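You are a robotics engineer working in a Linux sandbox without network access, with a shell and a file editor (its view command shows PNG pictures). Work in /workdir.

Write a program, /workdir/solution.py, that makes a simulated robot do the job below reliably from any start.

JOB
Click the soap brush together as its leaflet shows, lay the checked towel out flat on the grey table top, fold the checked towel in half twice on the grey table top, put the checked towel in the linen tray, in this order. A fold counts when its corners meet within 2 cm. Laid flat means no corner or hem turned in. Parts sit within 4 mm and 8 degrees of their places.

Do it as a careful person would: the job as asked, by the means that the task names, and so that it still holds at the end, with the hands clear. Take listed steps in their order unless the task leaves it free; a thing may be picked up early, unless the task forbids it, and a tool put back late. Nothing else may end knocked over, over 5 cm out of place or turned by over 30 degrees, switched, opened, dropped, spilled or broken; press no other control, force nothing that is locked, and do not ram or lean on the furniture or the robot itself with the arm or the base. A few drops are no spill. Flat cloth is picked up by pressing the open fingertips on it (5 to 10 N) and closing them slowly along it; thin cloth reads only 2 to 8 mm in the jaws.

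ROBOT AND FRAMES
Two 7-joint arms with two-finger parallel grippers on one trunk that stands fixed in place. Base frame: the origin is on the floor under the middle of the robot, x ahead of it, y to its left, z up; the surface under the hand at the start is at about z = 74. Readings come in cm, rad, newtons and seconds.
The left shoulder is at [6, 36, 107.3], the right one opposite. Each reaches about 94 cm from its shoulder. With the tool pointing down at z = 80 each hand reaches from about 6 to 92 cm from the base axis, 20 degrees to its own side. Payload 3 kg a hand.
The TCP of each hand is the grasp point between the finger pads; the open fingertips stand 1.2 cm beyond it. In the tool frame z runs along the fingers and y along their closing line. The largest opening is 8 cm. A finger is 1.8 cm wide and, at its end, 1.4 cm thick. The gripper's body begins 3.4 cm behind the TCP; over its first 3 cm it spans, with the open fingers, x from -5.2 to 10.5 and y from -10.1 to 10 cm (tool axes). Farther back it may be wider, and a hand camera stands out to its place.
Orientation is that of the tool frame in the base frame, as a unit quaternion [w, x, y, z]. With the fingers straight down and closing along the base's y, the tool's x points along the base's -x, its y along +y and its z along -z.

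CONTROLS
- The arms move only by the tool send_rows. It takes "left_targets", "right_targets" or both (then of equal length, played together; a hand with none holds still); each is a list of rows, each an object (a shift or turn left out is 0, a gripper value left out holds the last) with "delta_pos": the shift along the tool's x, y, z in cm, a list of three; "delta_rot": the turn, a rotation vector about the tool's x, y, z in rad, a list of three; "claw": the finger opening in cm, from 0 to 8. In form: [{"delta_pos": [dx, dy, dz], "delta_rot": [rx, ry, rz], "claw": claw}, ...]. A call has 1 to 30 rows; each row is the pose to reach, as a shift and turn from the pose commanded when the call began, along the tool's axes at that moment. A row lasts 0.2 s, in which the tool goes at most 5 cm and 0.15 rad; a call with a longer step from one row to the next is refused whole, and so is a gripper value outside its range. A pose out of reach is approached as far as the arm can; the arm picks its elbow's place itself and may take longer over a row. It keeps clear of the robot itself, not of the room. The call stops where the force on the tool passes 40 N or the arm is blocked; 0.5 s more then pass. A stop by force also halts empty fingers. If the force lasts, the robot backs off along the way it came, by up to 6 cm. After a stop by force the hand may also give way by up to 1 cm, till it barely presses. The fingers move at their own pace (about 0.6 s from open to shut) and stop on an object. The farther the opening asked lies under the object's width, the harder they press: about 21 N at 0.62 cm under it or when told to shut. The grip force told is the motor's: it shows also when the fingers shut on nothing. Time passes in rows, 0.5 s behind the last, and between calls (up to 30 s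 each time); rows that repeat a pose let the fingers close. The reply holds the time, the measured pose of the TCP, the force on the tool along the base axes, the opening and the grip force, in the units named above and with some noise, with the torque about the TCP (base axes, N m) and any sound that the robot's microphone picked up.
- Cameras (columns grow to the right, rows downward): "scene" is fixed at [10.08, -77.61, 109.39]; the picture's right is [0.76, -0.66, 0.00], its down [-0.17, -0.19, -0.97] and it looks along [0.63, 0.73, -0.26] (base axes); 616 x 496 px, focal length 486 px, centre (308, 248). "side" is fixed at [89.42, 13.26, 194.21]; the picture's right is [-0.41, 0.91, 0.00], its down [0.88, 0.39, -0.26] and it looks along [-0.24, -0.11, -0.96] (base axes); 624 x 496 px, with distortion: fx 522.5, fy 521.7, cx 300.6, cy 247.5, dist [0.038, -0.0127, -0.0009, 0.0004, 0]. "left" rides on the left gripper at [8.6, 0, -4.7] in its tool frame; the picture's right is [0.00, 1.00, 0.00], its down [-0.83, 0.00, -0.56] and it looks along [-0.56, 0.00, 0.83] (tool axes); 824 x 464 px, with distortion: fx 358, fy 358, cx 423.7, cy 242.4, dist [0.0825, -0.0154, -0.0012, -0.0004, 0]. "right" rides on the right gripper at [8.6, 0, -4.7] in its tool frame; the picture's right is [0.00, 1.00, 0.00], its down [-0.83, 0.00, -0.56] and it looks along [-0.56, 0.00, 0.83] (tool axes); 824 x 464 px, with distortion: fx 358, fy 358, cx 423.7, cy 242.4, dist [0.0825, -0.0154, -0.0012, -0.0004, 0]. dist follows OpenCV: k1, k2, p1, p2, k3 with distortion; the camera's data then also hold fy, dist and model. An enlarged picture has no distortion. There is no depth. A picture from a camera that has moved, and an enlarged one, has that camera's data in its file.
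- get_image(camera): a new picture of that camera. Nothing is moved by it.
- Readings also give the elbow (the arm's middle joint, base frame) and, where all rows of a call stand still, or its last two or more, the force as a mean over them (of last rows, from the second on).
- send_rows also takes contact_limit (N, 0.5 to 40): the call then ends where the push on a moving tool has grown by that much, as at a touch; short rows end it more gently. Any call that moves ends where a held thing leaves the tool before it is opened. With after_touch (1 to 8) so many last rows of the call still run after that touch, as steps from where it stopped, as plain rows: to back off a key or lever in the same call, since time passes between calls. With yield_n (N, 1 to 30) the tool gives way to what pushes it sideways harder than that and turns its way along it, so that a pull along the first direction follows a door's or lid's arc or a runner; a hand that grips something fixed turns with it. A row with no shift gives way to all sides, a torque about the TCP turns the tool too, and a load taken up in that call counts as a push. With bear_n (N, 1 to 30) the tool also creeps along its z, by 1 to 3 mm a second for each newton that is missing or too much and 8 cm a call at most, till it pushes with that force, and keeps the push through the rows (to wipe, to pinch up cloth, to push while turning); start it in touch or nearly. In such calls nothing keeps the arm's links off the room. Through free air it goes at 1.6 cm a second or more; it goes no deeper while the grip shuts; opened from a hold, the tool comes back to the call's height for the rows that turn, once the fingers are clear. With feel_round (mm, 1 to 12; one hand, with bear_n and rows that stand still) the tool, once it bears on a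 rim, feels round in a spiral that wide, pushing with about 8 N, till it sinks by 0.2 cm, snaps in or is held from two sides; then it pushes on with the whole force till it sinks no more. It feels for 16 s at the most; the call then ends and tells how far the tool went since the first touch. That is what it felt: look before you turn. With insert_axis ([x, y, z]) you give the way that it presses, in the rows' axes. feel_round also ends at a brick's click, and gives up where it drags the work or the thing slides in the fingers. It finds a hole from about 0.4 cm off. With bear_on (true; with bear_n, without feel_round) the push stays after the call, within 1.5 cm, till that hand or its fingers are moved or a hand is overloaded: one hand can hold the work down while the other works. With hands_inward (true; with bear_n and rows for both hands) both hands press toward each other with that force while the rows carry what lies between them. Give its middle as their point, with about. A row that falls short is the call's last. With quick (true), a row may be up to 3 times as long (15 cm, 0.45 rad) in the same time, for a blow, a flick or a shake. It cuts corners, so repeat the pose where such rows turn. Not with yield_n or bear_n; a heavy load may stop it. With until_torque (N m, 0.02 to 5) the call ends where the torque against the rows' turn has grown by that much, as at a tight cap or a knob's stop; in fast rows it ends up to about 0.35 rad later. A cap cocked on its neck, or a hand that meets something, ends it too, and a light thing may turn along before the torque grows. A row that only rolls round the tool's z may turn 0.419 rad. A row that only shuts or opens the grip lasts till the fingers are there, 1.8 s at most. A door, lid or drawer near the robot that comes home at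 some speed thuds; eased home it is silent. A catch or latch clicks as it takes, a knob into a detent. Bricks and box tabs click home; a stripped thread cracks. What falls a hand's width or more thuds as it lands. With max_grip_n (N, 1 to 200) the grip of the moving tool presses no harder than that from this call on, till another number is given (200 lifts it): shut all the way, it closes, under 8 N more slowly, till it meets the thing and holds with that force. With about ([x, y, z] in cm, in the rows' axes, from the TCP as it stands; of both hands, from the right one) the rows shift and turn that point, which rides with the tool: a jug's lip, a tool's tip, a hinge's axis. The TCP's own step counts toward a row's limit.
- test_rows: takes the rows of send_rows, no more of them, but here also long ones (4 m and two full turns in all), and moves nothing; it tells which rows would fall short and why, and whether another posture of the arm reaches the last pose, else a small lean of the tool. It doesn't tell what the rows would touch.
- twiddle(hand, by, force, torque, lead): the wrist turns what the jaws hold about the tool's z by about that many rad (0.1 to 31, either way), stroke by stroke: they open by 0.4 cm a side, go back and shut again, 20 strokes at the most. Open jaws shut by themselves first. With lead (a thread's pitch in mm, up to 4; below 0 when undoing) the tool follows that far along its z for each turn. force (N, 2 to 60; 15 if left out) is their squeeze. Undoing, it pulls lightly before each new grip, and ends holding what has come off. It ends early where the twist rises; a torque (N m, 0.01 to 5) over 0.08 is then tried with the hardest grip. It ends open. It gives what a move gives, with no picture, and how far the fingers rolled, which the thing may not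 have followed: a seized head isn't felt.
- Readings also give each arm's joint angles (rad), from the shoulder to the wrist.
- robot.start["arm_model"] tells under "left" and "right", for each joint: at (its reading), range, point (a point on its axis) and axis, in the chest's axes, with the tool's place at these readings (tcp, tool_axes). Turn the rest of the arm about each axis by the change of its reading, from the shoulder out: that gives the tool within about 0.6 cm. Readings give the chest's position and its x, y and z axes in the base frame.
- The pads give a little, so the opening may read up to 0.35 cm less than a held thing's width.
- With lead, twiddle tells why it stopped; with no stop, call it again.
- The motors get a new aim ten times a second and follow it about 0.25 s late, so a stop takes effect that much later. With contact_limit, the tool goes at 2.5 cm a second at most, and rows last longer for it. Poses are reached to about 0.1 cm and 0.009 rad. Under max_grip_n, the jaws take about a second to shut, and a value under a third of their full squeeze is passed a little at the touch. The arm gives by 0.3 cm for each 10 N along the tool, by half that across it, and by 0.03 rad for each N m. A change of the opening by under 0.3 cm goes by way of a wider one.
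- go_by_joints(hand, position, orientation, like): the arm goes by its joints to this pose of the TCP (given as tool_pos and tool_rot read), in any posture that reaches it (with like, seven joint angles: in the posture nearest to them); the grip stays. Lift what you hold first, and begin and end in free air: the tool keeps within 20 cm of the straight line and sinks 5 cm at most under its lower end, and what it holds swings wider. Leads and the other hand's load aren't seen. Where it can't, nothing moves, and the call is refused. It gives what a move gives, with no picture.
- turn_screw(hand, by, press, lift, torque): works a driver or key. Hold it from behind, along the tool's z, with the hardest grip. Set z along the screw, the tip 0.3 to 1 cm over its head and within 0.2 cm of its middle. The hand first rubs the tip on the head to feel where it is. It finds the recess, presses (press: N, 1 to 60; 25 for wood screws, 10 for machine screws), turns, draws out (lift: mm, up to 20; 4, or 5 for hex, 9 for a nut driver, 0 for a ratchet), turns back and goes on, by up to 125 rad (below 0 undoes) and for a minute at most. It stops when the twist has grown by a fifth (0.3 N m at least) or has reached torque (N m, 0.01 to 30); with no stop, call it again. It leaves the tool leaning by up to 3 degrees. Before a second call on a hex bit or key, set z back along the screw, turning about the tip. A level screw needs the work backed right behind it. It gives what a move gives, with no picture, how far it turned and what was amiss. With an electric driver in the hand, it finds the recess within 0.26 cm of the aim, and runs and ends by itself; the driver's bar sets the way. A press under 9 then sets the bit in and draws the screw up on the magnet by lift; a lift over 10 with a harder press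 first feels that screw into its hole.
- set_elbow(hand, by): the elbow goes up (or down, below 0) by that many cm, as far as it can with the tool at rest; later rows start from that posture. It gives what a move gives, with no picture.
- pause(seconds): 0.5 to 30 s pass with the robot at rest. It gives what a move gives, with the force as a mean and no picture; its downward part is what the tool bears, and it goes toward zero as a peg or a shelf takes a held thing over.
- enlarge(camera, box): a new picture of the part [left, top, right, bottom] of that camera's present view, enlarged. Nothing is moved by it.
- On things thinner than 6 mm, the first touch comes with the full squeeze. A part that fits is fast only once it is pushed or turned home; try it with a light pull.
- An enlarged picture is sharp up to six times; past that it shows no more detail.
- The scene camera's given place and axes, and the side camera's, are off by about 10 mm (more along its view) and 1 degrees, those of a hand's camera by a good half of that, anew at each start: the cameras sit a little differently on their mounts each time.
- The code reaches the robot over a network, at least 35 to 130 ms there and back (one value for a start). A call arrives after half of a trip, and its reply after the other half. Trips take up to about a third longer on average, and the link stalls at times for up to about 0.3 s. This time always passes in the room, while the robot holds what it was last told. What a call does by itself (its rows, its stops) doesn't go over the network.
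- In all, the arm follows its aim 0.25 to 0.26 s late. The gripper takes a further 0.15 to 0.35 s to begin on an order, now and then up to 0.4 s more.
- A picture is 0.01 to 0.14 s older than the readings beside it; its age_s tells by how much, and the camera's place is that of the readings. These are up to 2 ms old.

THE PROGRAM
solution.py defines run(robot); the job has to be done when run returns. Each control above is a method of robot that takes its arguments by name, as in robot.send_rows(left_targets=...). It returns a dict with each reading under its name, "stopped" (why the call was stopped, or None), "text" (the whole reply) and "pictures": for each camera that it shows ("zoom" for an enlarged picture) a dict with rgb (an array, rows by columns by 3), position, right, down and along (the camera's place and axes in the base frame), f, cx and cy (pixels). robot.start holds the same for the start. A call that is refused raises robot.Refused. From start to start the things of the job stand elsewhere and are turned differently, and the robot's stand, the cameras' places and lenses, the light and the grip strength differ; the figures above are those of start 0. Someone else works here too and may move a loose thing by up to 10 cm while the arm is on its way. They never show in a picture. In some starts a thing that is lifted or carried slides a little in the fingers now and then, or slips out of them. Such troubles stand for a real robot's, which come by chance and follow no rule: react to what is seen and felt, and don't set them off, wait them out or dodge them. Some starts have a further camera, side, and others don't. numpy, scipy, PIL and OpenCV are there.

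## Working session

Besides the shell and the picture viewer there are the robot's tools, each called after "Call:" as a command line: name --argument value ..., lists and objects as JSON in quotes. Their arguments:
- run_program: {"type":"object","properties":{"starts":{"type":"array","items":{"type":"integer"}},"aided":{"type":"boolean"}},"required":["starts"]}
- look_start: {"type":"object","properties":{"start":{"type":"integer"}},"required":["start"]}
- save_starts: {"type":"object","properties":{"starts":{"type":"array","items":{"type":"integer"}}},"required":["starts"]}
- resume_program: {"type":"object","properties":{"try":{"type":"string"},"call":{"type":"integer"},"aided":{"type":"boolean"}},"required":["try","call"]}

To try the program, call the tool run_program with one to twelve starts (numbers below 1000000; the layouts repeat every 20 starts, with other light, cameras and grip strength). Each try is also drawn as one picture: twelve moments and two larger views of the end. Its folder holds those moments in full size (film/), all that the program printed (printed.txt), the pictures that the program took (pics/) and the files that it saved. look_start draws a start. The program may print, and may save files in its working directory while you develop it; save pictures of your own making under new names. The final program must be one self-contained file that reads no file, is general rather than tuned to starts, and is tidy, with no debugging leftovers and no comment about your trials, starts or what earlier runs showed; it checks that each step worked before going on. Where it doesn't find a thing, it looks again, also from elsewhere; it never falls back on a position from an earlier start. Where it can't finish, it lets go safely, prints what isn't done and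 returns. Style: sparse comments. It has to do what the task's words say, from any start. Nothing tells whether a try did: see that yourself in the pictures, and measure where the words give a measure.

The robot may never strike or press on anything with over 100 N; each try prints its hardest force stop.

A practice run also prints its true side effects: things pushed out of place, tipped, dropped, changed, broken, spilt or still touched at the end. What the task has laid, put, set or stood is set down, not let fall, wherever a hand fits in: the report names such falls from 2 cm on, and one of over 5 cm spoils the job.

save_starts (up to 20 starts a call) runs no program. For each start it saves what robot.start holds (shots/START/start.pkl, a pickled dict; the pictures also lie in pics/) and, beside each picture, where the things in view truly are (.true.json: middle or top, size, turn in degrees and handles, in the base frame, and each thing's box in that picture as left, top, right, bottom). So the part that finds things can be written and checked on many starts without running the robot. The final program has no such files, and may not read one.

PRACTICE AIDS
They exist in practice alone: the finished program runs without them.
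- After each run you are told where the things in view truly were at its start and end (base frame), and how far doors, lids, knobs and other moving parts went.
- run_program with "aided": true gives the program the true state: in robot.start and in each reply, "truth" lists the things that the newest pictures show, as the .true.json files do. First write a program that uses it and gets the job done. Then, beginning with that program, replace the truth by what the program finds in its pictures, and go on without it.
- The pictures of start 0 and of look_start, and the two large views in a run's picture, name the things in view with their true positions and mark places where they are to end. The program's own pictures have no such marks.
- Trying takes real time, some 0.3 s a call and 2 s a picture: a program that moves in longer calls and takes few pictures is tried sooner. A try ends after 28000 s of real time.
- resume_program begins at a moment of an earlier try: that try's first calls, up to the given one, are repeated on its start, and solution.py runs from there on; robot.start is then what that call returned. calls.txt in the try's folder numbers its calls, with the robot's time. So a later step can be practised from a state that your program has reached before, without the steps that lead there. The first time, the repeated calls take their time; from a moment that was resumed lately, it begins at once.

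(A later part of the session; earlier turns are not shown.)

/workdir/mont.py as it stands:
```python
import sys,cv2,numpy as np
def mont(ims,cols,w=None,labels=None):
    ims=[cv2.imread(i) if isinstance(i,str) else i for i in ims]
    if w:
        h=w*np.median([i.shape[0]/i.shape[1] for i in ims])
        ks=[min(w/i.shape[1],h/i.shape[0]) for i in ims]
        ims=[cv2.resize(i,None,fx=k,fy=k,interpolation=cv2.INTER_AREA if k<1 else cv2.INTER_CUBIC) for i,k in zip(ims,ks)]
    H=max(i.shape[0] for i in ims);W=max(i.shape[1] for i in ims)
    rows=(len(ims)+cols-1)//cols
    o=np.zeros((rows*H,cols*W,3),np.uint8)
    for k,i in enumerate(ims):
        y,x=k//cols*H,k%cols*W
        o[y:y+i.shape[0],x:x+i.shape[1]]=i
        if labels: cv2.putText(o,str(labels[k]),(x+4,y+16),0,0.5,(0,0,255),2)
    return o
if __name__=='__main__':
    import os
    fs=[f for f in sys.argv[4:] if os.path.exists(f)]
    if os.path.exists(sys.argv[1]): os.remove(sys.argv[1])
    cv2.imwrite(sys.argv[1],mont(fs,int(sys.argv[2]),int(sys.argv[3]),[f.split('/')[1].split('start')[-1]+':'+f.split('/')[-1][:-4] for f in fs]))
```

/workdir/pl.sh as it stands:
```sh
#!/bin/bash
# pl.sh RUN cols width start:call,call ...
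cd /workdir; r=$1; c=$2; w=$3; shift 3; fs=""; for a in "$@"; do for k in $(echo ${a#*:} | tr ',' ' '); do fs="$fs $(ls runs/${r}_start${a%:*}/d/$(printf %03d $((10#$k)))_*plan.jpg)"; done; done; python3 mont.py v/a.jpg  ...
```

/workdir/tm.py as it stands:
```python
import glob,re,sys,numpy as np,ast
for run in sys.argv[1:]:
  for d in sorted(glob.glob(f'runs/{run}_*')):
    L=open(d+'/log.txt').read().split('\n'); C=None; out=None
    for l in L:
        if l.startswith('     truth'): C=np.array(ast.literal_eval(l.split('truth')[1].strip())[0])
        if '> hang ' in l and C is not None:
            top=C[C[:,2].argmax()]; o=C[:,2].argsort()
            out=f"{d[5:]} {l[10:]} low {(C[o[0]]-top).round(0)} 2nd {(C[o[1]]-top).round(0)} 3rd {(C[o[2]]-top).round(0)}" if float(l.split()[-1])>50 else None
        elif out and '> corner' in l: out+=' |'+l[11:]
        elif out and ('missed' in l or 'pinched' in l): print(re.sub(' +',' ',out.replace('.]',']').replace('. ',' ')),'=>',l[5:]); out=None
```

```bash
cd /workdir && for d in 151_start107 164_start128 164_start124 172_start136 172_start147 173_start157; do echo $d; grep -E "fold_across|take_middle" runs/$d/log.txt | sed -n '1,17p' | tail -11 | cut -c1-150; done; ls runs/164_start128; ls -la --time-style=full-iso src_ctx13/g_towel.py src_ctx14/g_towel.py runs/164_start128/log.txt runs/151_start107/log.txt
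```

```text
151_start107
288 [886|558.2] take_middle<fold_across r:[59.0,-9.1,89.4] w7.96 g0 F[0,1,-1] stops so far: 1, the hardest at 40 N
289 [889|562.5] take_jutting<take_middle l:[39.0,8.7,76.4] w7.94 g0 F[0,0,0] stops so far: 1, the hardest at 40 N
290 [892|565.0] take_jutting<take_middle l:[43.8,8.6,78.8] w7.94 g0 F[0,0,-1] stops so far: 1, the hardest at 40 N
291 [902|568.2] take_jutting<take_middle l:[40.8,8.6,76.2] w2.4 g0 F[0,-1,0] stops so far: 1, the hardest at 40 N
298 [957|584.0] fold_across<stow l:[43.8,8.9,102.0] w0.29 g6 F[0,-1,-1] r:[57.5,8.8,102.2] w0.5 g6 F[0,0,0] stops so far: 1, the hardest at 40 N
299 [970|587.7] fold_across<stow l:[33.1,15.5,102.1] w0.29 g6 F[0,-1,-1] r:[32.9,2.4,102.1] w0.48 g6 F[0,1,0] stops so far: 1, the hardest at 40 N
300 [993|593.0] fold_across<stow l:[66.5,15.4,76.8] w0.32 g6 F[-1,0,0] r:[66.5,2.3,76.7] w0.49 g6 F[0,0,0] stops so far: 1, the hardest at 40 N
301 [999|594.4] release<fold_across l:[66.5,15.4,76.7] w4.0 g0 F[0,0,0] r:[66.5,2.2,76.7] w4.04 g0 F[1,0,0] stops so far: 1, the hardest at 40 N
302 [1003|596.7] fold_across<stow l:[66.5,23.5,88.7] w4.0 g0 F[0,1,1] r:[66.5,-5.8,88.6] w4.04 g0 F[0,0,0] stops so far: 1, the hardest at 40 N
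164_start128
223 [672|407.9] fold_across<stow l:[32.7,10.1,102.1] w0.28 g17 F[0,0,-1] r:[33.0,-2.7,102.0] w0.41 g16 F[1,-1,0]
224 [690|412.9] fold_across<stow l:[66.3,10.0,76.4] w0.28 g18 F[-1,0,1] r:[66.3,-2.9,76.8] w0.4 g16 F[0,1,0]
225 [694|414.1] release<fold_across l:[66.4,10.0,76.7] w3.89 g0 F[1,-2,8] r:[66.3,-2.9,76.8] w4.02 g0 F[0,0,1]
226 [697|416.3] fold_across<stow l:[66.2,18.2,88.5] w3.99 g0 F[1,0,0] r:[66.2,-10.7,88.8] w4.02 g0 F[1,1,0]
344 [1219|683.0] take_middle<fold_across r:[58.5,-13.3,89.4] w7.97 g0 F[0,0,0]
345 [1221|687.4] take_jutting<take_middle l:[37.5,2.5,77.8] w7.95 g0 F[0,-1,0]
346 [1224|690.4] take_jutting<take_middle l:[44.0,3.2,78.6] w7.95 g0 F[-1,-1,0]
347 [1231|693.6] take_jutting<take_middle l:[40.3,3.4,76.4] w0.84 g0 F[1,-1,0]
348 [1233|694.4] take_jutting<take_middle l:[40.3,3.4,76.4] w0.27 g18 F[1,1,1]
355 [1262|708.3] fold_across<stow l:[43.7,5.0,101.9] w0.27 g18 F[0,0,0] r:[56.6,4.4,102.4] w0.22 g17 F[0,0,0]
356 [1271|711.9] fold_across<stow l:[32.7,11.1,102.2] w0.27 g18 F[0,-1,0] r:[32.9,-1.6,102.1] w0.24 g17 F[0,0,-1]
164_start124
195 [456|313.2] take_middle<fold_across r:[63.7,-15.1,89.4] w7.93 g0 F[0,0,1]
196 [459|317.6] take_jutting<take_middle l:[42.7,1.2,78.0] w8.01 g0 F[0,0,0]
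197 [462|320.5] take_jutting<take_middle l:[48.8,1.5,78.6] w8.01 g0 F[-1,0,1]
198 [470|323.7] take_jutting<take_middle l:[45.5,1.6,76.2] w0.26 g20 F[0,-1,0]
199 [472|324.4] take_jutting<take_middle l:[45.5,1.6,76.2] w0.26 g21 F[0,1,0]
206 [508|337.1] fold_across<stow l:[48.9,3.1,102.0] w0.26 g20 F[0,0,0] r:[62.0,2.8,102.0] w0.46 g20 F[0,0,-1]
207 [521|340.6] fold_across<stow l:[37.4,9.4,102.2] w0.26 g20 F[0,0,0] r:[38.0,-3.1,101.9] w0.46 g19 F[0,0,0]
208 [539|345.6] fold_across<stow l:[71.2,9.7,76.3] w0.26 g20 F[-1,0,-1] r:[71.2,-3.5,77.0] w0.46 g19 F[0,0,1]
209 [543|346.8] release<fold_across l:[71.3,9.6,76.6] w3.88 g0 F[0,-2,8] r:[71.2,-3.5,77.0] w4.07 g0 F[0,0,0]
210 [547|348.9] fold_across<stow l:[71.5,17.5,88.5] w3.98 g0 F[1,0,-1] r:[71.1,-11.4,88.8] w4.07 g0 F[0,0,-1]
172_start136
230 [736|414.1] take_middle<fold_across r:[63.4,-8.8,89.5] w7.94 g0 F[0,0,0]
231 [739|419.2] take_jutting<take_middle l:[42.1,7.2,78.0] w7.94 g0 F[0,1,0]
232 [744|422.1] take_jutting<take_middle l:[48.6,7.9,78.7] w7.94 g0 F[0,1,0]
233 [755|425.3] take_jutting<take_middle l:[45.5,7.8,76.2] w0.65 g0 F[0,0,0]
241 [809|439.4] fold_across<stow l:[46.5,9.1,100.9] w0.26 g18 F[0,0,-1] r:[59.7,9.2,101.3] w0.4 g18 F[0,0,0]
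242 [827|443.0] fold_across<stow l:[38.7,16.0,101.0] w0.26 g18 F[0,0,0] r:[38.8,3.0,100.9] w0.4 g18 F[-1,0,-1]
244 [856|448.8] fold_across<stow l:[70.3,15.7,76.6] w0.26 g18 F[0,0,0] r:[70.1,2.8,76.8] w0.4 g17 F[0,1,1]
245 [861|449.9] release<fold_across l:[70.3,15.7,76.7] w3.95 g0 F[0,-1,0] r:[70.0,2.8,76.8] w4.12 g0 F[0,0,1]
246 [866|452.1] fold_across<stow l:[70.1,23.7,88.5] w3.95 g0 F[0,0,-1] r:[69.9,-5.0,88.8] w4.12 g0 F[0,0,-1]
172_start147
277 [990|522.9] take_middle<fold_across r:[58.3,-8.6,89.4] w7.96 g0 F[0,1,1]
278 [993|528.0] take_jutting<take_middle l:[37.2,7.6,78.0] w7.94 g0 F[-1,0,0]
279 [998|531.0] take_jutting<take_middle l:[43.7,7.9,78.7] w7.94 g0 F[-1,0,0]
280 [1008|534.1] take_jutting<take_middle l:[40.4,8.1,76.2] w2.34 g0 F[0,0,0]
288 [1068|549.7] fold_across<stow l:[41.7,9.4,101.0] w0.28 g18 F[1,-1,0] r:[54.6,9.2,100.9] w0.45 g18 F[1,1,-1]
289 [1085|553.6] fold_across<stow l:[33.8,7.7,100.9] w0.28 g18 F[-1,0,0] r:[33.9,-5.2,101.3] w0.44 g18 F[1,0,-1]
291 [1113|559.3] fold_across<stow l:[65.3,7.4,76.7] w0.28 g18 F[-1,0,1] r:[65.4,-5.2,76.9] w0.44 g18 F[0,0,0]
292 [1117|560.8] release<fold_across l:[65.3,7.3,76.7] w3.95 g0 F[0,0,0] r:[65.3,-5.2,76.8] w4.11 g0 F[-1,-1,0]
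293 [1122|563.0] fold_across<stow l:[65.2,15.3,88.7] w3.98 g0 F[0,-1,-1] r:[65.1,-13.2,88.6] w4.11 g0 F[1,-1,0]
173_start157
270 [1189|513.0] take_middle<fold_across r:[63.8,-20.1,89.5] w7.96 g0 F[0,0,0]
271 [1193|517.5] take_jutting<take_middle l:[42.3,-3.9,78.1] w7.98 g0 F[0,0,0]
272 [1199|520.5] take_jutting<take_middle l:[48.8,-3.5,78.8] w7.98 g0 F[-1,1,0]
273 [1209|523.7] take_jutting<take_middle l:[45.5,-3.7,76.2] w2.28 g1 F[-1,0,0]
281 [1270|539.5] fold_across<stow l:[46.9,-2.2,101.0] w0.28 g17 F[1,0,0] r:[60.3,-2.3,101.0] w0.46 g17 F[0,0,0]
282 [1290|543.1] fold_across<stow l:[38.6,4.2,101.1] w0.28 g18 F[0,-1,0] r:[38.4,-8.3,101.2] w0.45 g17 F[0,1,-1]
284 [1327|549.8] fold_across<stow l:[71.3,4.1,76.6] w0.28 g18 F[-1,-2,1] r:[71.1,-8.8,76.7] w0.46 g17 F[0,3,0]
285 [1332|551.2] release<fold_across l:[71.3,4.2,76.6] w3.95 g0 F[0,-1,0] r:[71.1,-8.8,76.7] w4.18 g0 F[0,0,0]
286 [1337|553.5] fold_across<stow l:[71.3,12.3,88.7] w3.95 g0 F[1,1,0] r:[71.1,-16.6,88.6] w4.18 g0 F[0,0,0]
calls.txt
d
film
film.png
log.txt
pics
printed.txt
solution.py
-rw-r--r-- 1 agent agent 66355 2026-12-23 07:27:45.308253884 +0000 runs/151_start107/log.txt
-rw-r--r-- 1 agent agent 32313 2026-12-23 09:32:33.530607633 +0000 runs/164_start128/log.txt
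-rw-r--r-- 1 agent agent 29540 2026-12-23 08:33:05.100060046 +0000 src_ctx13/g_towel.py
-rw-r--r-- 1 agent agent 30907 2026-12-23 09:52:46.009021431 +0000 src_ctx14/g_towel.py
```

```bash
cd /workdir && python3 tm.py 173 | grep -c pinched; python3 tm.py 173 | grep missed | cut -c1-190; grep -B1 "LOST the hand fell" runs/173_*/log.txt | grep -v LOST | cut -c1-330
```

```text
27
runs/173_start152/log.txt-241 [1178|472.3] fold_across<stow l:[24.2,3.5,83.4] w0.26 g17 F[1,-1,-1] r:[24.1,-9.0,82.2] w0.43 g19 F[0,2,0] left hand out of reach, approached as far as the arm can: row 8 (row 8: joint 1 at its end (1 is at the should [2.9,-0.2,-1.9,2.9,0.2,-0.1,-0.8] [-0.5,0.0,1.5,2.9,0.4,0.3,-1.0]
--
runs/173_start157/log.txt-190 [795|330.9] take_jutting<take_flat l:[44.1,19.0,76.2] w7.99 g0 F[0,-1,0] left hand out of reach, approached as far as the arm can: row 3 (row 3: joint 6 at its end (1 is at the should [1.7,1.0,-1.0,2.8,-0.3,-0.6,-0.2]
--
runs/173_start157/log.txt-213 [879|382.3] take_jutting<take_flat r:[43.4,-24.3,77.1] w7.99 g0 F[1,0,0] right hand out of reach, approached as far as the arm can: row 2 (row 2: joint 6 at its end (1 is at the shoul [1.6,1.0,-1.0,2.8,-0.3,-0.6,-0.3]
--
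runs/173_start158/log.txt-187 [763|322.9] take_jutting<take_flat r:[39.0,-19.2,76.2] w7.99 g0 F[-1,0,0] right hand out of reach, approached as far as the arm can: row 3 (row 3: joint 6 at its end (1 is at the shoul [1.8,1.0,-1.0,2.9,-0.2,-0.6,-0.2]
```

```bash
cd /workdir && for s in 161 164 246 169; do echo == $s; sed -n '/RES room/,$p' runs/173_start$s/log.txt | grep -E "^   >" | sed 's/   > //' | head -50 | tr '\n' '|' | tr -s ' ' | cut -c1-900; done; grep -E "^(18[4-9]|190|20[89]|21[0-3]) " runs/173_start157/log.txt | cut -c1-140; grep -E "^(18[0-7]) " runs/173_start158/log.txt | cut -c1-140; sed -n '/def leaned/,$p' src/a_base.py
```

```text
== 161
pinched l 0.29|hang l 44.95|corner [4. 2.] 0.3 0.32|pinched r 0.17|hang r 55.45|corner [ -3. -13.] -0.3 0.29|pinched l 0.19|span 56.86|weave -43.0 8.0|corner [ 2. 17.] -0.0 0.11|missed|hang l 55.45|corner [ 3. -6.] 0.9 0.68|pinched r 0.0|missed|hang l 55.45|corner [ 7. -10.] 1.2 0.84|pinched r 0.02|missed|LOST no two corners could be taken|pinched l 0.2|hang l 42.1|corner [6. 3.] 0.4 0.64|pinched r 0.26|hang r 38.65|corner [ -0. -10.] 0.1 0.18|pinched l 0.29|hang l 42.1|corner [3. 4.] 0.5 0.34|pinched r 0.17|hang r 55.45|
== 164
pinched r 0.21|hang r 55.45|corner [4. 6.] -1.3 0.36|pinched l 0.28|span 54.56|weave 6.0 28.0|corner [6. 4.] -0.2 0.18|pinched l 0.24|span 45.18|pinched l 0.24 r 0.3|JUT 1.6|jut 1.26 -0.79|OFF -1.4|pinched l 0.26|pinched r 0.5|HANG y [-1.1 -1.8 1.8 1.2] z [-2.7 -2.9 3.9 1.6]|pinched l 0.27|hang l 48.25|corner [ 1. 10.] -0.4 0.16|pinched r 0.42|hang r 49.75|corner [9. 0.] -1.4 0.15|corner [19. -3.] -1.5 0.2|corner None None None|missed|hang r 49.6|corner [10. 1.] -1.5 0.13|corner [ 10. -14.] 0.3 0.66|corner None None None|missed|hang r 49.75|corner [10. 2.] -1.5 0.17|corner [ 11. -10.] -0.2 0.85|corner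 None None None|missed|LOST no two corners could be taken|
== 246
pinched l 0.19|hang l 55.45|corner [ 3. -2.] 0.5 0.19|pinched r 0.01|missed|hang l 55.45|corner [1. 0.] 0.3 0.14|pinched r 0.0|missed|hang l 55.45|corner [ 2. -1.] 0.4 0.27|pinched r 0.2|span 56.88|weave 26.0 20.0|corner [-2. -1.] -0.1 0.09|pinched l 0.2|span 45.8|pinched l 0.23 r 0.24|JUT 1.6|jut 1.46 0.04|OFF -1.4|pinched l 0.26|pinched r 0.49|HANG y [ 2.3 1.3 -1.7 -2.1] z [ 4.5 1.7 -3.1 -3.2]|pinched l 0.27|hang l 49.9|corner [ 2. 10.] -0.4 0.24|pinched r 0.44|hang r 49.3|
== 169
pinched l 0.49|hang l 33.7|corner [2. 7.] 0.7 0.19|pinched r 0.16|hang r 55.45|corner [0. 3.] -0.4 0.65|pinched l 0.27|span 55.36|weave -27.0 -4.0|corner [-0. 3.] 0.1 0.15|pinched r 0.18|span 40.68|missed|hang r 55.45|corner [-4. -2.] -0.1 0.16|pinched l 0.18|hang l 55.45|corner [15. 2.] 1.8 1.1|corner [4. 4.] 0.8 0.42|pinched r 0.19|span 56.8|weave -29.0 4.0|corner [-0. 0.] 0.2 0.15|pinched r 0.21|span 45.01|pinched l 0.24 r 0.29|JUT 1.6|jut 1.4 0.24|OFF -1.4|pinched l 0.28|pinched r 0.44|HANG y [ 2. 1.8 -1.4 -2.5] z [ 3.6 2.6 -3.1 -3. ]|
185 [769|319.9] touch<drag l:[51.3,18.3,77.8] w0.54 g0 F[0,0,0] r:[52.8,-24.1,77.8] w1.04 g0 F[0,0,0]
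186 [771|321.3] touch<drag l:[51.2,18.5,75.6] w0.54 g0 F[0,0,0] r:[52.4,-24.3,75.7] w0.75 g0 F[-1,0,-1]
187 [775|323.0] touch<drag l:[51.2,18.4,75.4] w0.54 g0 F[-1,1,5] r:[52.4,-24.2,75.4] w0.63 g0 F[0,1,3]
188 [782|325.4] slide<drag l:[47.6,18.5,75.4] w0.54 g0 F[1,-1,2] r:[47.5,-24.3,75.4] w0.61 g0 F[0,-1,3]
189 [792|329.5] take_jutting<take_flat l:[42.6,18.5,78.0] w7.99 g0 F[0,0,0]
190 [795|330.9] take_jutting<take_flat l:[44.1,19.0,76.2] w7.99 g0 F[0,-1,0] left hand out of reach, approached as far as the arm can: row 3
208 [855|371.6] take_jutting<take_flat l:[48.8,19.4,78.9] w7.98 g0 F[0,-1,-1]
209 [862|374.8] take_jutting<take_flat l:[45.6,19.3,76.2] w2.25 g0 F[0,1,-1]
210 [866|376.0] take_hold<take_jutting l:[45.6,19.2,76.2] w0.16 g24 F[0,0,0]
211 [869|377.2] take_hold<take_jutting l:[45.6,19.2,76.9] w0.16 g17 F[0,0,1]
212 [877|381.2] take_jutting<take_flat r:[42.7,-24.0,77.9] w7.99 g0 F[0,-1,0]
213 [879|382.3] take_jutting<take_flat r:[43.4,-24.3,77.1] w7.99 g0 F[1,0,0] right hand out of reach, approached as far as the arm can: row 
180 [726|309.4] unwind<peek l:[63.2,12.2,81.2] w0.21 g14 F[-1,0,0] r:[51.5,-35.1,107.0] w7.97 g0 F[0,0,0]
182 [733|311.9] touch<drag r:[50.7,-19.5,77.6] w1.68 g0 F[0,0,0]
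183 [737|313.8] touch<drag r:[50.9,-19.5,75.7] w0.65 g0 F[0,0,1]
184 [740|315.0] touch<drag r:[51.0,-19.5,75.4] w0.65 g0 F[0,-1,2]
185 [746|317.4] slide<drag r:[42.9,-19.5,75.4] w0.65 g0 F[0,1,2]
186 [759|321.7] take_jutting<take_flat r:[37.5,-18.8,78.0] w7.99 g0 F[0,0,0]
187 [763|322.9] take_jutting<take_flat r:[39.0,-19.2,76.2] w7.99 g0 F[-1,0,0] right hand out of reach, approached as far as the arm can: row
    def leaned(self, hand, position, rotation, spare=2.0):
        """The pose with the tool leaned outward or inward just enough to reach it."""
        axis = unit(np.cross(np.asarray(position, float) - self.shoulder[hand], UP))
        if self.extent(hand, position, rotation) < ARM_LENGTH / 2:
            axis, spare = -axis, 2.3 * spare
        for lean in np.arange(0, 1.1, 0.03):
            tilted = turn(lean * axis) @ rotation
            if self.slack(hand, position, tilted) > spare:
                break
        return np.asarray(position, float), tilted

    def wrist(self, hand, position, yaw):
        """How far the last joint is from the middle of its range when the tool is turned to this yaw."""
        return wrap(yaw - bearing(position[:2] - self.shoulder[hand][:2]) + SIDE[hand] * math.pi / 4)

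    def way(self, hand, start, end):
        """The poses from one to another, turning the way round that the wrist allows."""
        ends = []
        for position, rotation in (start, end):
            tilt = unit(np.cross(-UP, rotation[:, 2])) * math.acos(np.clip(-rotation[2, 2], -1, 1))
            yaw = bearing(-(turn(-tilt) @ rotation)[:, 0])
            ends.append(np.array([*position, *tilt, self.wrist(hand, position, yaw) - self.wrist(hand, position, 0)]))

        def pose(share):
            v = ends[0] + share * (ends[1] - ends[0])
            return v[:3], turn(v[3:6]) @ down(v[6])

        return pose

    def send(self, rows, **options):
        """Plays rows of (position, rotation, opening or None); returns why they stopped, if they did."""
        count = max(len(r) for r in rows.values())
        for first in range(0, count, 30):
            targets = {}
            for hand, poses in rows.items():
                p0, r0 = self.pose(hand) if first == 0 else poses[first - 1][:2]
                targets[hand + "_targets"] = out = []
                for p, r, claw in poses[first:first + 30]:
                    out.append({"delta_pos": (r0.T @ (p - p0)).tolist(), "delta_rot": rotvec(r0.T @ r).tolist()})
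                    if claw is not None:
                        out[-1]["claw"] = float(np.clip(claw, 0, 8))
            self.last = self.robot.send_rows(**targets, **options)
            self.heard += str(self.last.get("heard", ""))
            if self.last["stopped"]:
                return self.last["stopped"]
            if "bear_n" not in options and any(dist(r[:first + 30][-1][0], self.pos(h)) > 1.5 for h, r in rows.items()):
                return "the hand fell short of its aim"
        return None

    def move(self, *legs, speed=22.0, spin=0.7, claw=None, hold=0, **options):
        """Each leg maps hands to a position or to (position, rotation); the legs run one after another."""
        hands = [h for h in HANDS if any(h in leg for leg in legs)]
        now = {h: self.pose(h) for h in hands}
        rows = {h: [] for h in hands}
        for leg in legs:
            goal = dict(now)
            for h, g in leg.items():
                goal[h] = (np.asarray(g[0], float), g[1]) if isinstance(g, tuple) else (np.asarray(g, float), now[h][1])
            ways = {h: self.way(h, now[h], goal[h]) for h in hands}
            seconds = 0.01
            for way in ways.values():
                for (p0, r0), (p1, r1) in itertools.pairwise(map(way, np.linspace(0, 1, 7))):
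                    seconds = max(seconds, 6 * dist(p0, p1) / speed, 6 * np.linalg.norm(rotvec(r0.T @ r1)) / spin)
            steps = math.ceil(seconds / 0.2)
            for h in hands:
                rows[h] += [(*ways[h](k / steps), (claw or {}).get(h)) for k in range(1, steps + 1)]
            now = goal
        return self.send({h: r + [r[-1]] * hold for h, r in rows.items()}, **options)

    def go(self, hand, *stops, claw=None, **options):
        return self.move(*({hand: s} for s in stops), claw={hand: claw}, **options)

    def grip(self, hands, *openings, **options):
        return self.send({h: [(*self.pose(h), w) for w in openings] for h in hands}, **options)

    def unwind(self, hand, position, rotation):
        """Goes to a pose by the joints, if the arm fell short of it or is wound up at the shoulder."""
        joints = self.last[hand + "_joint angles"]
        if abs(joints[0]) > 1.3 or abs(joints[2]) > 0.7 or dist(self.pos(hand), position) > 3:
            with contextlib.suppress(self.robot.Refused):
                self.last = self.robot.go_by_joints(hand=hand, position=position.tolist(), like=EASY_POSTURE,
                                                    orientation=np.roll(Rotation.from_matrix(rotation).as_quat(), 1).tolist())

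    def wait(self, seconds):
        self.last = self.robot.pause(seconds=seconds)
```

```bash
cd /workdir && for r in $(ls runs | cut -c1-3 | sort | uniq -c | awk '$1>=8 && $2>=100 && $2<=164 {print $2}'); do python3 seq.py $r; done | grep -E "sp[0-9.]+ ; U" | sed -E 's/\| .*@[0-9]+ (S2 )?(sp[0-9.]+ ; U)/| \2/' | cut -c1-200; for s in 152 155 171; do echo == $s; sed -n '/SPREAD/,$p' runs/173_start$s/log.txt | grep -E "^   >" | sed 's/   > //' | head -50 | tr '\n' '|' | tr -s ' ' | cut -c1-900; done; grep -E "^1(3[0-9]|4[0-4]) |truth" runs/173_start246/log.txt | sed -n '2,19p' | cut -c1-150; ./pl.sh 173 3 520 246:$(ls runs/173_start246/d | grep peek.*jpg | head -3 | cut -c1-3 | tr '\n' ',') 161:$(ls runs/173_start161/d | grep peek.*jpg | sed -n 3,5p | cut -c1-3 | tr '\n' ',')
```

```text
== 102_start80 3137 | sp1.0 ; U@522 o.41 ; U@604 o.61 ; U+!stopped in row 14 (rig@628 o.19 ; U@695 a.96 b2.2
== 102_start81 3079 | sp5.0 ; U@233 o.38 ; !stopped in row 14 (lef@244 o.16 ; U@335 a.93 b2.7 ; sk@341 a.97 b2.1 ; lay-F@353 a.97 b1.9 ; sk@359 a.98 b2.1 ; rn+!the pinch did not take@369 a.95 b1.8 ; r
== 102_start84 3002 | sp2.3 ; U@591 a.97 b1.4 ; sm@598 a1.00 b1.2 ; sk@608 a1.01 b1.2 ; rn@632 a.95 b0.8 ; sm@639 a.99 b1.4 ; sk@645 a.99 b1.5 ; rn@669 a.95 b1.7 ; sk@678 a.99 b1.3
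== 102_start85 3014 | sp3.8 ; U@498 o.31 ; U@566 a.97 b1.0 ; sm@573 S0 a1.00 b1.1 ; @587 S1 ; @600 sp4.8
== 102_start87 3444 | sp3.7 ; U@778 o.58
== 102_start93 3093 | sp3.6 ; U@478 a.83 b0.8 ; rn@504 o.86 ; lay-F+!the pinch did not take@514 a.88 b3.3 ; rn@538 a.96 b1.3 ; sm@545 a.99 b1.6 ; sk@551 S0 a1.00 b0.6 ; @565 S1 ; @578 o.28 ; U+!no roo
== 102_start95 3342 | sp1.2 ; U@702 a.95 b1.2
== 102_start97 3072 | sp5.0 ; U@549 o.85 ; rn@574 S0 a.97 b1.1 ; @588 a.52 b1.0 ; !the pinch did not take@602 a.51 b0.7 ; U@651 a.95 b1.4
== 102_start98 3149 | sp1.6 ; U@518 o.88 ; lay-F@530 a.94 b2.5 ; sk@536 a.97 b2.3 ; rn@568 a.96 b3.1 ; sk@574 a.97 b2.5 ; rn@600 o.85 ; lay-F+!the pinch did not take@611 o.84 ; U@691 a.95 b0.9
== 151_start107 2379 | sp1.0 ; U@355 a.96 b1.2 d2.8 ; sm@362 a.99 b1.0 d2.3 ; sk@368 a.99 b1.0 d1.4 ; TO+!the hand fell short of@383 a.90 b0.5 d1.1 ; TO+!no room for the hand@387 a.90 b0.5 d1.1 ; TO+!
== 158_start114 1116 | sp2.3 ; U+!the hand fell short of@276 o.35 ; !the pinch did not take@287 o.34 ; !the pinch did not take@298 o.34 ; U+!no corner could be tak@346 o.44
== 158_start119 1306 | sp3.9 ; U+!the hand fell short of@361 a.27 b2.4
== 164_start123 1323 | sp2.3 ; U@370 S0 a1.01 b0.3 d0.1
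== 164_start124 1158 | sp1.2 ; U+!the hand fell short of@331 o.23
== 164_start126 1270 | sp6.7 ; U@361 a1.01 b0.9 d0.6 ; sm@368 a1.01 b0.8 d0.7 ; sk@374 S0 a1.02 b0.6 d0.3 ; @385 S1 ; !the hand fell short of@413 a.18 b2.7
== 164_start127 1150 | sp2.4 ; U+!the hand fell short of@295 o.23 ; U+!the hand fell short of@335 o.25
== 164_start128 1297 | sp1.0 ; U@318 a.95 b0.7 d1.9 ; sm@325 S0 a.98 b0.7 d1.3 ; @336 S1 ; @363 sp2.7
== 164_start131 1149 | sp3.8 ; U+!the hand fell short of@270 o.25 ; U@342 a.97 b0.7 d1.4
== 152
pinched l 0.48|hang l 27.25|corner [8. 1.] 0.8 0.16|pinched r 0.25|hang r 46.15|
== 155
pinched l 0.26|hang l 49.6|corner [ 7. -2.] 1.3 0.1|corner [ 8. 14.] -0.1 0.34|pinched r 0.3|hang r 49.0|
== 171
pinched r 0.32|hang r 26.2|corner [ 8. -8.] 0.1 1.02|pinched l 0.24|hang l 43.45|
     truth ([[56.8,2.8,88.4],[63.7,-8.4,77.2],[60.1,-7.5,102.5],[59.7,-3.7,134.4]],0.12)
130 [277|185.2] trail<unravel l:[73.1,6.9,117.6] w0.19 g16 F[0,1,-2]
131 [282|186.8] draw_out<trail l:[84.5,12.4,108.5] w0.19 g15 F[-1,0,1]
132 [292|190.4] peek<draw_out r:[62.0,-16.8,106.9] w8.0 g0 F[0,0,1]
133 [303|195.3] unwind<peek l:[84.5,12.4,108.4] w0.19 g15 F[0,0,0] r:[62.2,-16.8,107.0] w8.0 g0 F[0,0,0]
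     truth ([[70.1,16.0,74.1],[59.6,-5.4,74.1],[78.8,4.0,77.3],[84.7,12.5,108.7]],0.26)
135 [312|197.1] trail<unravel l:[79.0,18.5,95.7] w0.19 g15 F[0,0,0]
136 [321|199.5] touch<drag r:[63.6,-3.7,77.8] w0.5 g0 F[0,0,1]
137 [326|200.9] touch<drag r:[63.3,-3.9,75.6] w0.5 g0 F[-1,0,0]
138 [329|202.1] touch<drag r:[63.4,-3.9,75.4] w0.5 g0 F[-1,-1,4]
139 [339|204.9] slide<drag r:[52.6,-4.0,75.4] w0.5 g0 F[1,0,4]
140 [354|208.9] take_jutting<take_flat r:[47.2,-3.8,77.8] w8.01 g0 F[1,-1,-1]
141 [363|211.9] take_jutting<take_flat r:[53.5,-4.2,78.7] w8.01 g0 F[0,-1,0]
142 [371|215.2] take_jutting<take_flat r:[50.4,-4.4,76.3] w2.4 g0 F[0,0,0]
143 [375|216.4] take_hold<take_jutting r:[50.4,-4.4,76.3] w0.01 g0 F[0,0,0]
144 [378|217.6] take_hold<take_jutting r:[50.4,-4.4,76.3] w0.01 g0 F[0,0,-1]
     truth ([[56.6,2.9,88.2],[59.3,-7.9,76.4],[63.0,-7.7,102.6],[59.3,-3.6,134.2]],0.11)
     truth ([[72.7,14.4,74.1],[57.3,-3.5,74.1],[78.0,4.4,77.5],[84.8,12.8,108.9]],0.27)
```

View /workdir/v/a.jpg

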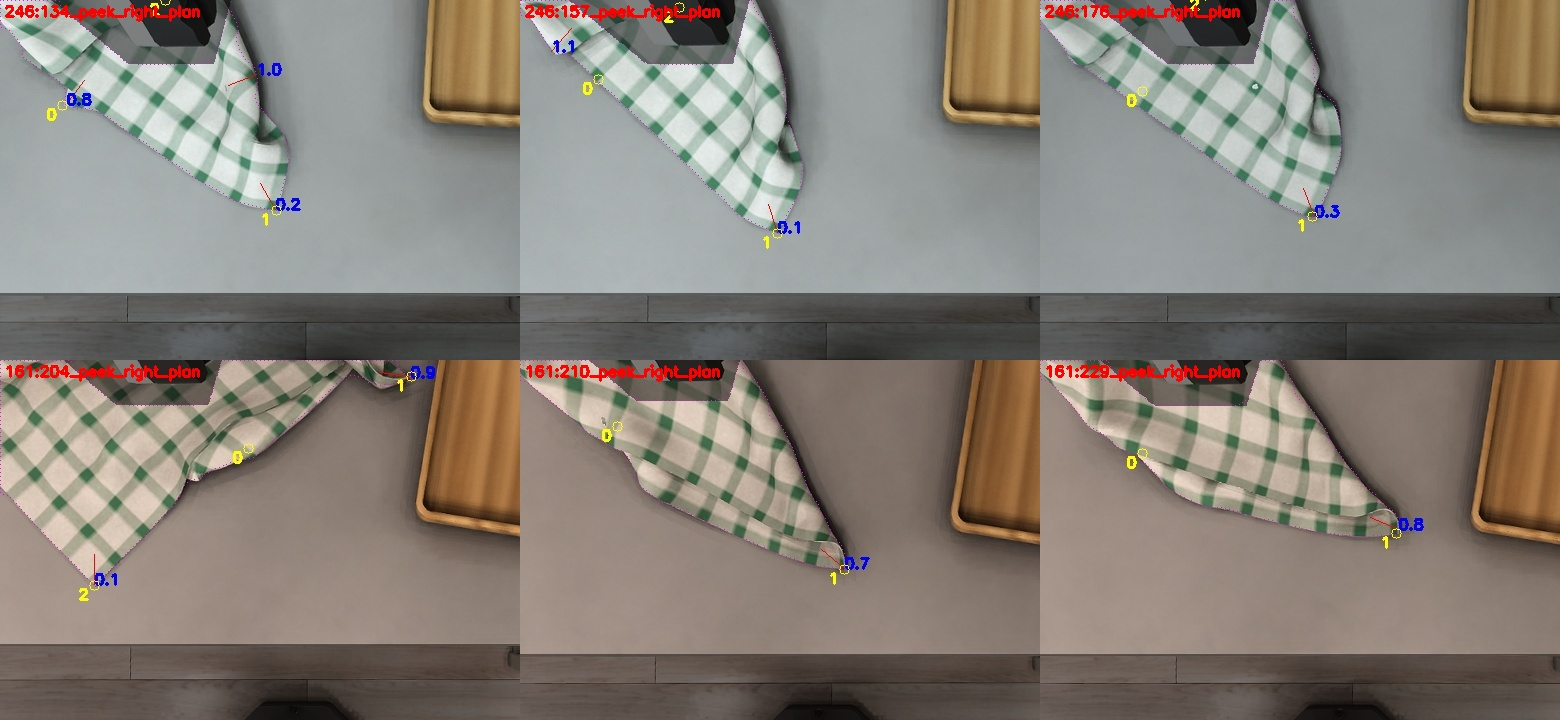

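```bash
cd /workdir && cat src/c_site.py | sed -n 1,57p; for r in 158 164 172 173; do echo $r $(cat runs/${r}_*/log.txt | grep -cE "pinched . 0\.0") $(cat runs/${r}_*/log.txt | grep -cE "pinched . ") $(cat runs/${r}_*/log.txt | grep -E "> (hang|corner)" | grep -A1 hang | grep -oE "corner \[ *-?[0-9]+" | tr -d '[' | awk '{s+=$2;n++} END {print s/n,n}'); done; cat exp2.py | head -12
```

```text
TRAY_HALF, TRAY_RIM, TRAY_FLOOR = np.array([15.25, 11.25]), 2.8, 0.6
MARGIN = 1.3
REST_HALF, REST_HEIGHT = np.array([3.7, 2.2]), 0.7
LEAFLET_HALF, LEAFLET_HEIGHT, LEAFLET_LEAN = 21.0, 26.5, math.radians(30)
HAND_BODY = np.vstack([lattice((-3.2, 0, 3.2), np.linspace(-10.1, 10.1, 7), (-3.4, -10)),
                       lattice((-5.2,), (-4, 0, 4), (-4, -9)),
                       lattice((7, 10.5), (-1.6, 1.6), (-3.4, -8)),
                       lattice((-5, 5), (-5, 5), (-15, -22))])


def box_gap(excess):
    """The distance from a box, given how far a point lies beyond each pair of its faces."""
    return np.linalg.norm(np.maximum(excess, 0), axis=-1) + np.minimum(excess.max(-1), 0)


class Site:
    """The table and what stands on it. Boxes are (middle, bearing), posts are (middle, radius, height)."""

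    def __init__(self, front, left, tray, leaflet):
        self.front, self.left, self.tray, self.leaflet = front, left, tray, leaflet
        self.brink = front - MARGIN
        self.rest = None
        self.posts = {}

    def on_table(self, xy):
        return (xy[..., 0] > self.front - 0.6) & (xy[..., 1] < self.left + 0.6)

    def gaps(self, points, but=()):
        """Each point's distance from the nearest thing on the table."""
        xy, height = points[..., :2], points[..., 2:] - TABLE
        excess = [np.concatenate([np.linalg.norm(xy - place, axis=-1, keepdims=True) - radius, height - top], -1)
                  for name, (place, radius, top) in self.posts.items() if name not in but]
        for name, box, half, top in (("tray", self.tray, TRAY_HALF, TRAY_RIM), ("rest", self.rest, REST_HALF, REST_HEIGHT)):
            if box and name not in but:
                excess.append(np.concatenate([np.abs((xy - box[0]) @ frame(box[1])) - half, height - top], -1))
        local = (xy - self.leaflet[0]) @ frame(self.leaflet[1])
        face = height * math.sin(LEAFLET_LEAN) - local[..., :1] * math.cos(LEAFLET_LEAN)
        excess.append(np.concatenate([face, np.abs(local[..., 1:]) - LEAFLET_HALF, height - LEAFLET_HEIGHT], -1))
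        return np.min([box_gap(e) for e in excess], axis=0)

    def room_for(self, position, rotation, opening, but=()):
        """The hand's distance from the things on the table, and that of its body from the table."""
        fingers = np.vstack([lattice((-0.9, 0.9), (-opening / 2 - 1.4, 0, opening / 2 + 1.4), (TIP,)),
                             lattice((-1, 1), (-opening / 2 - 2.8, opening / 2 + 2.8), (-2,))])
        body = HAND_BODY @ rotation.T + position
        return min(self.gaps(np.vstack([body, fingers @ rotation.T + position]), but).min(), body[:, 2].min() - TABLE)

    def screen(self, view):
        """Hides the leaflet and the posts in a view."""
        for place, radius, top in self.posts.values():
            view.hide(at(place, TABLE) + np.vstack([circle(radius + 0.6, 0), circle(min(radius, 2.7) + 0.6, top)]))
        back = LEAFLET_HEIGHT * math.tan(LEAFLET_LEAN)
        view.hide(np.array([at(self.leaflet[0] + frame(self.leaflet[1]) @ [x, side * (LEAFLET_HALF + 0.7)], TABLE + z)
                            for x, z in ((-0.5, 0), (20, 0), (back - 0.5, LEAFLET_HEIGHT + 0.7)) for side in (-1, 1)]))
        return view
158 8 117 2.25641 78
164 5 164 2.65753 73
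172 0 136 4.88525 61
173 4 114 4.26531 49
def look(T,tag,where=None):
    c=T.find(T.room if where is None else where); h=Sheet(c.outline); DEBUG_STAGE(tag,h,T); return c,h
def layers(axis=np.array([1.,0])):
    C=np.array(TR['checked towel']['own_corners']); m=C[:,:2].mean(0)
    print('   > along',((C[:,:2]-m)@axis).round(1),'across',((C[:,:2]-m)@left_of(axis)).round(1),'z',C[:,2]-74,'max',round(max(dist(a,b) for a in C for b in C),1))
def tow(R,T,pack,nip,lead,high,L=17,parts=3):
    A=T.arms; hand='right'; middle,angle=T.site.tray
    C=pack.corners[np.argmax(pack.corners@[1,-1])]; d=unit(C-pack.middle); along,depth,op=nip
    p0=C-depth*d; t0=bearing(d); t1=angle-math.atan2(16.5,23.5); p1=middle+(14.3-depth)*heading(t1)
    q0,q1=p0-L*d,p1-L*heading(t1); ctrl=np.array([q0,q0+4*d,q1-lead*heading(t1),q1])
    T.pinch({hand:T.stance(hand,p0,t0+math.pi,along,op,-1.2)},clear=3)
    legs=[]
```

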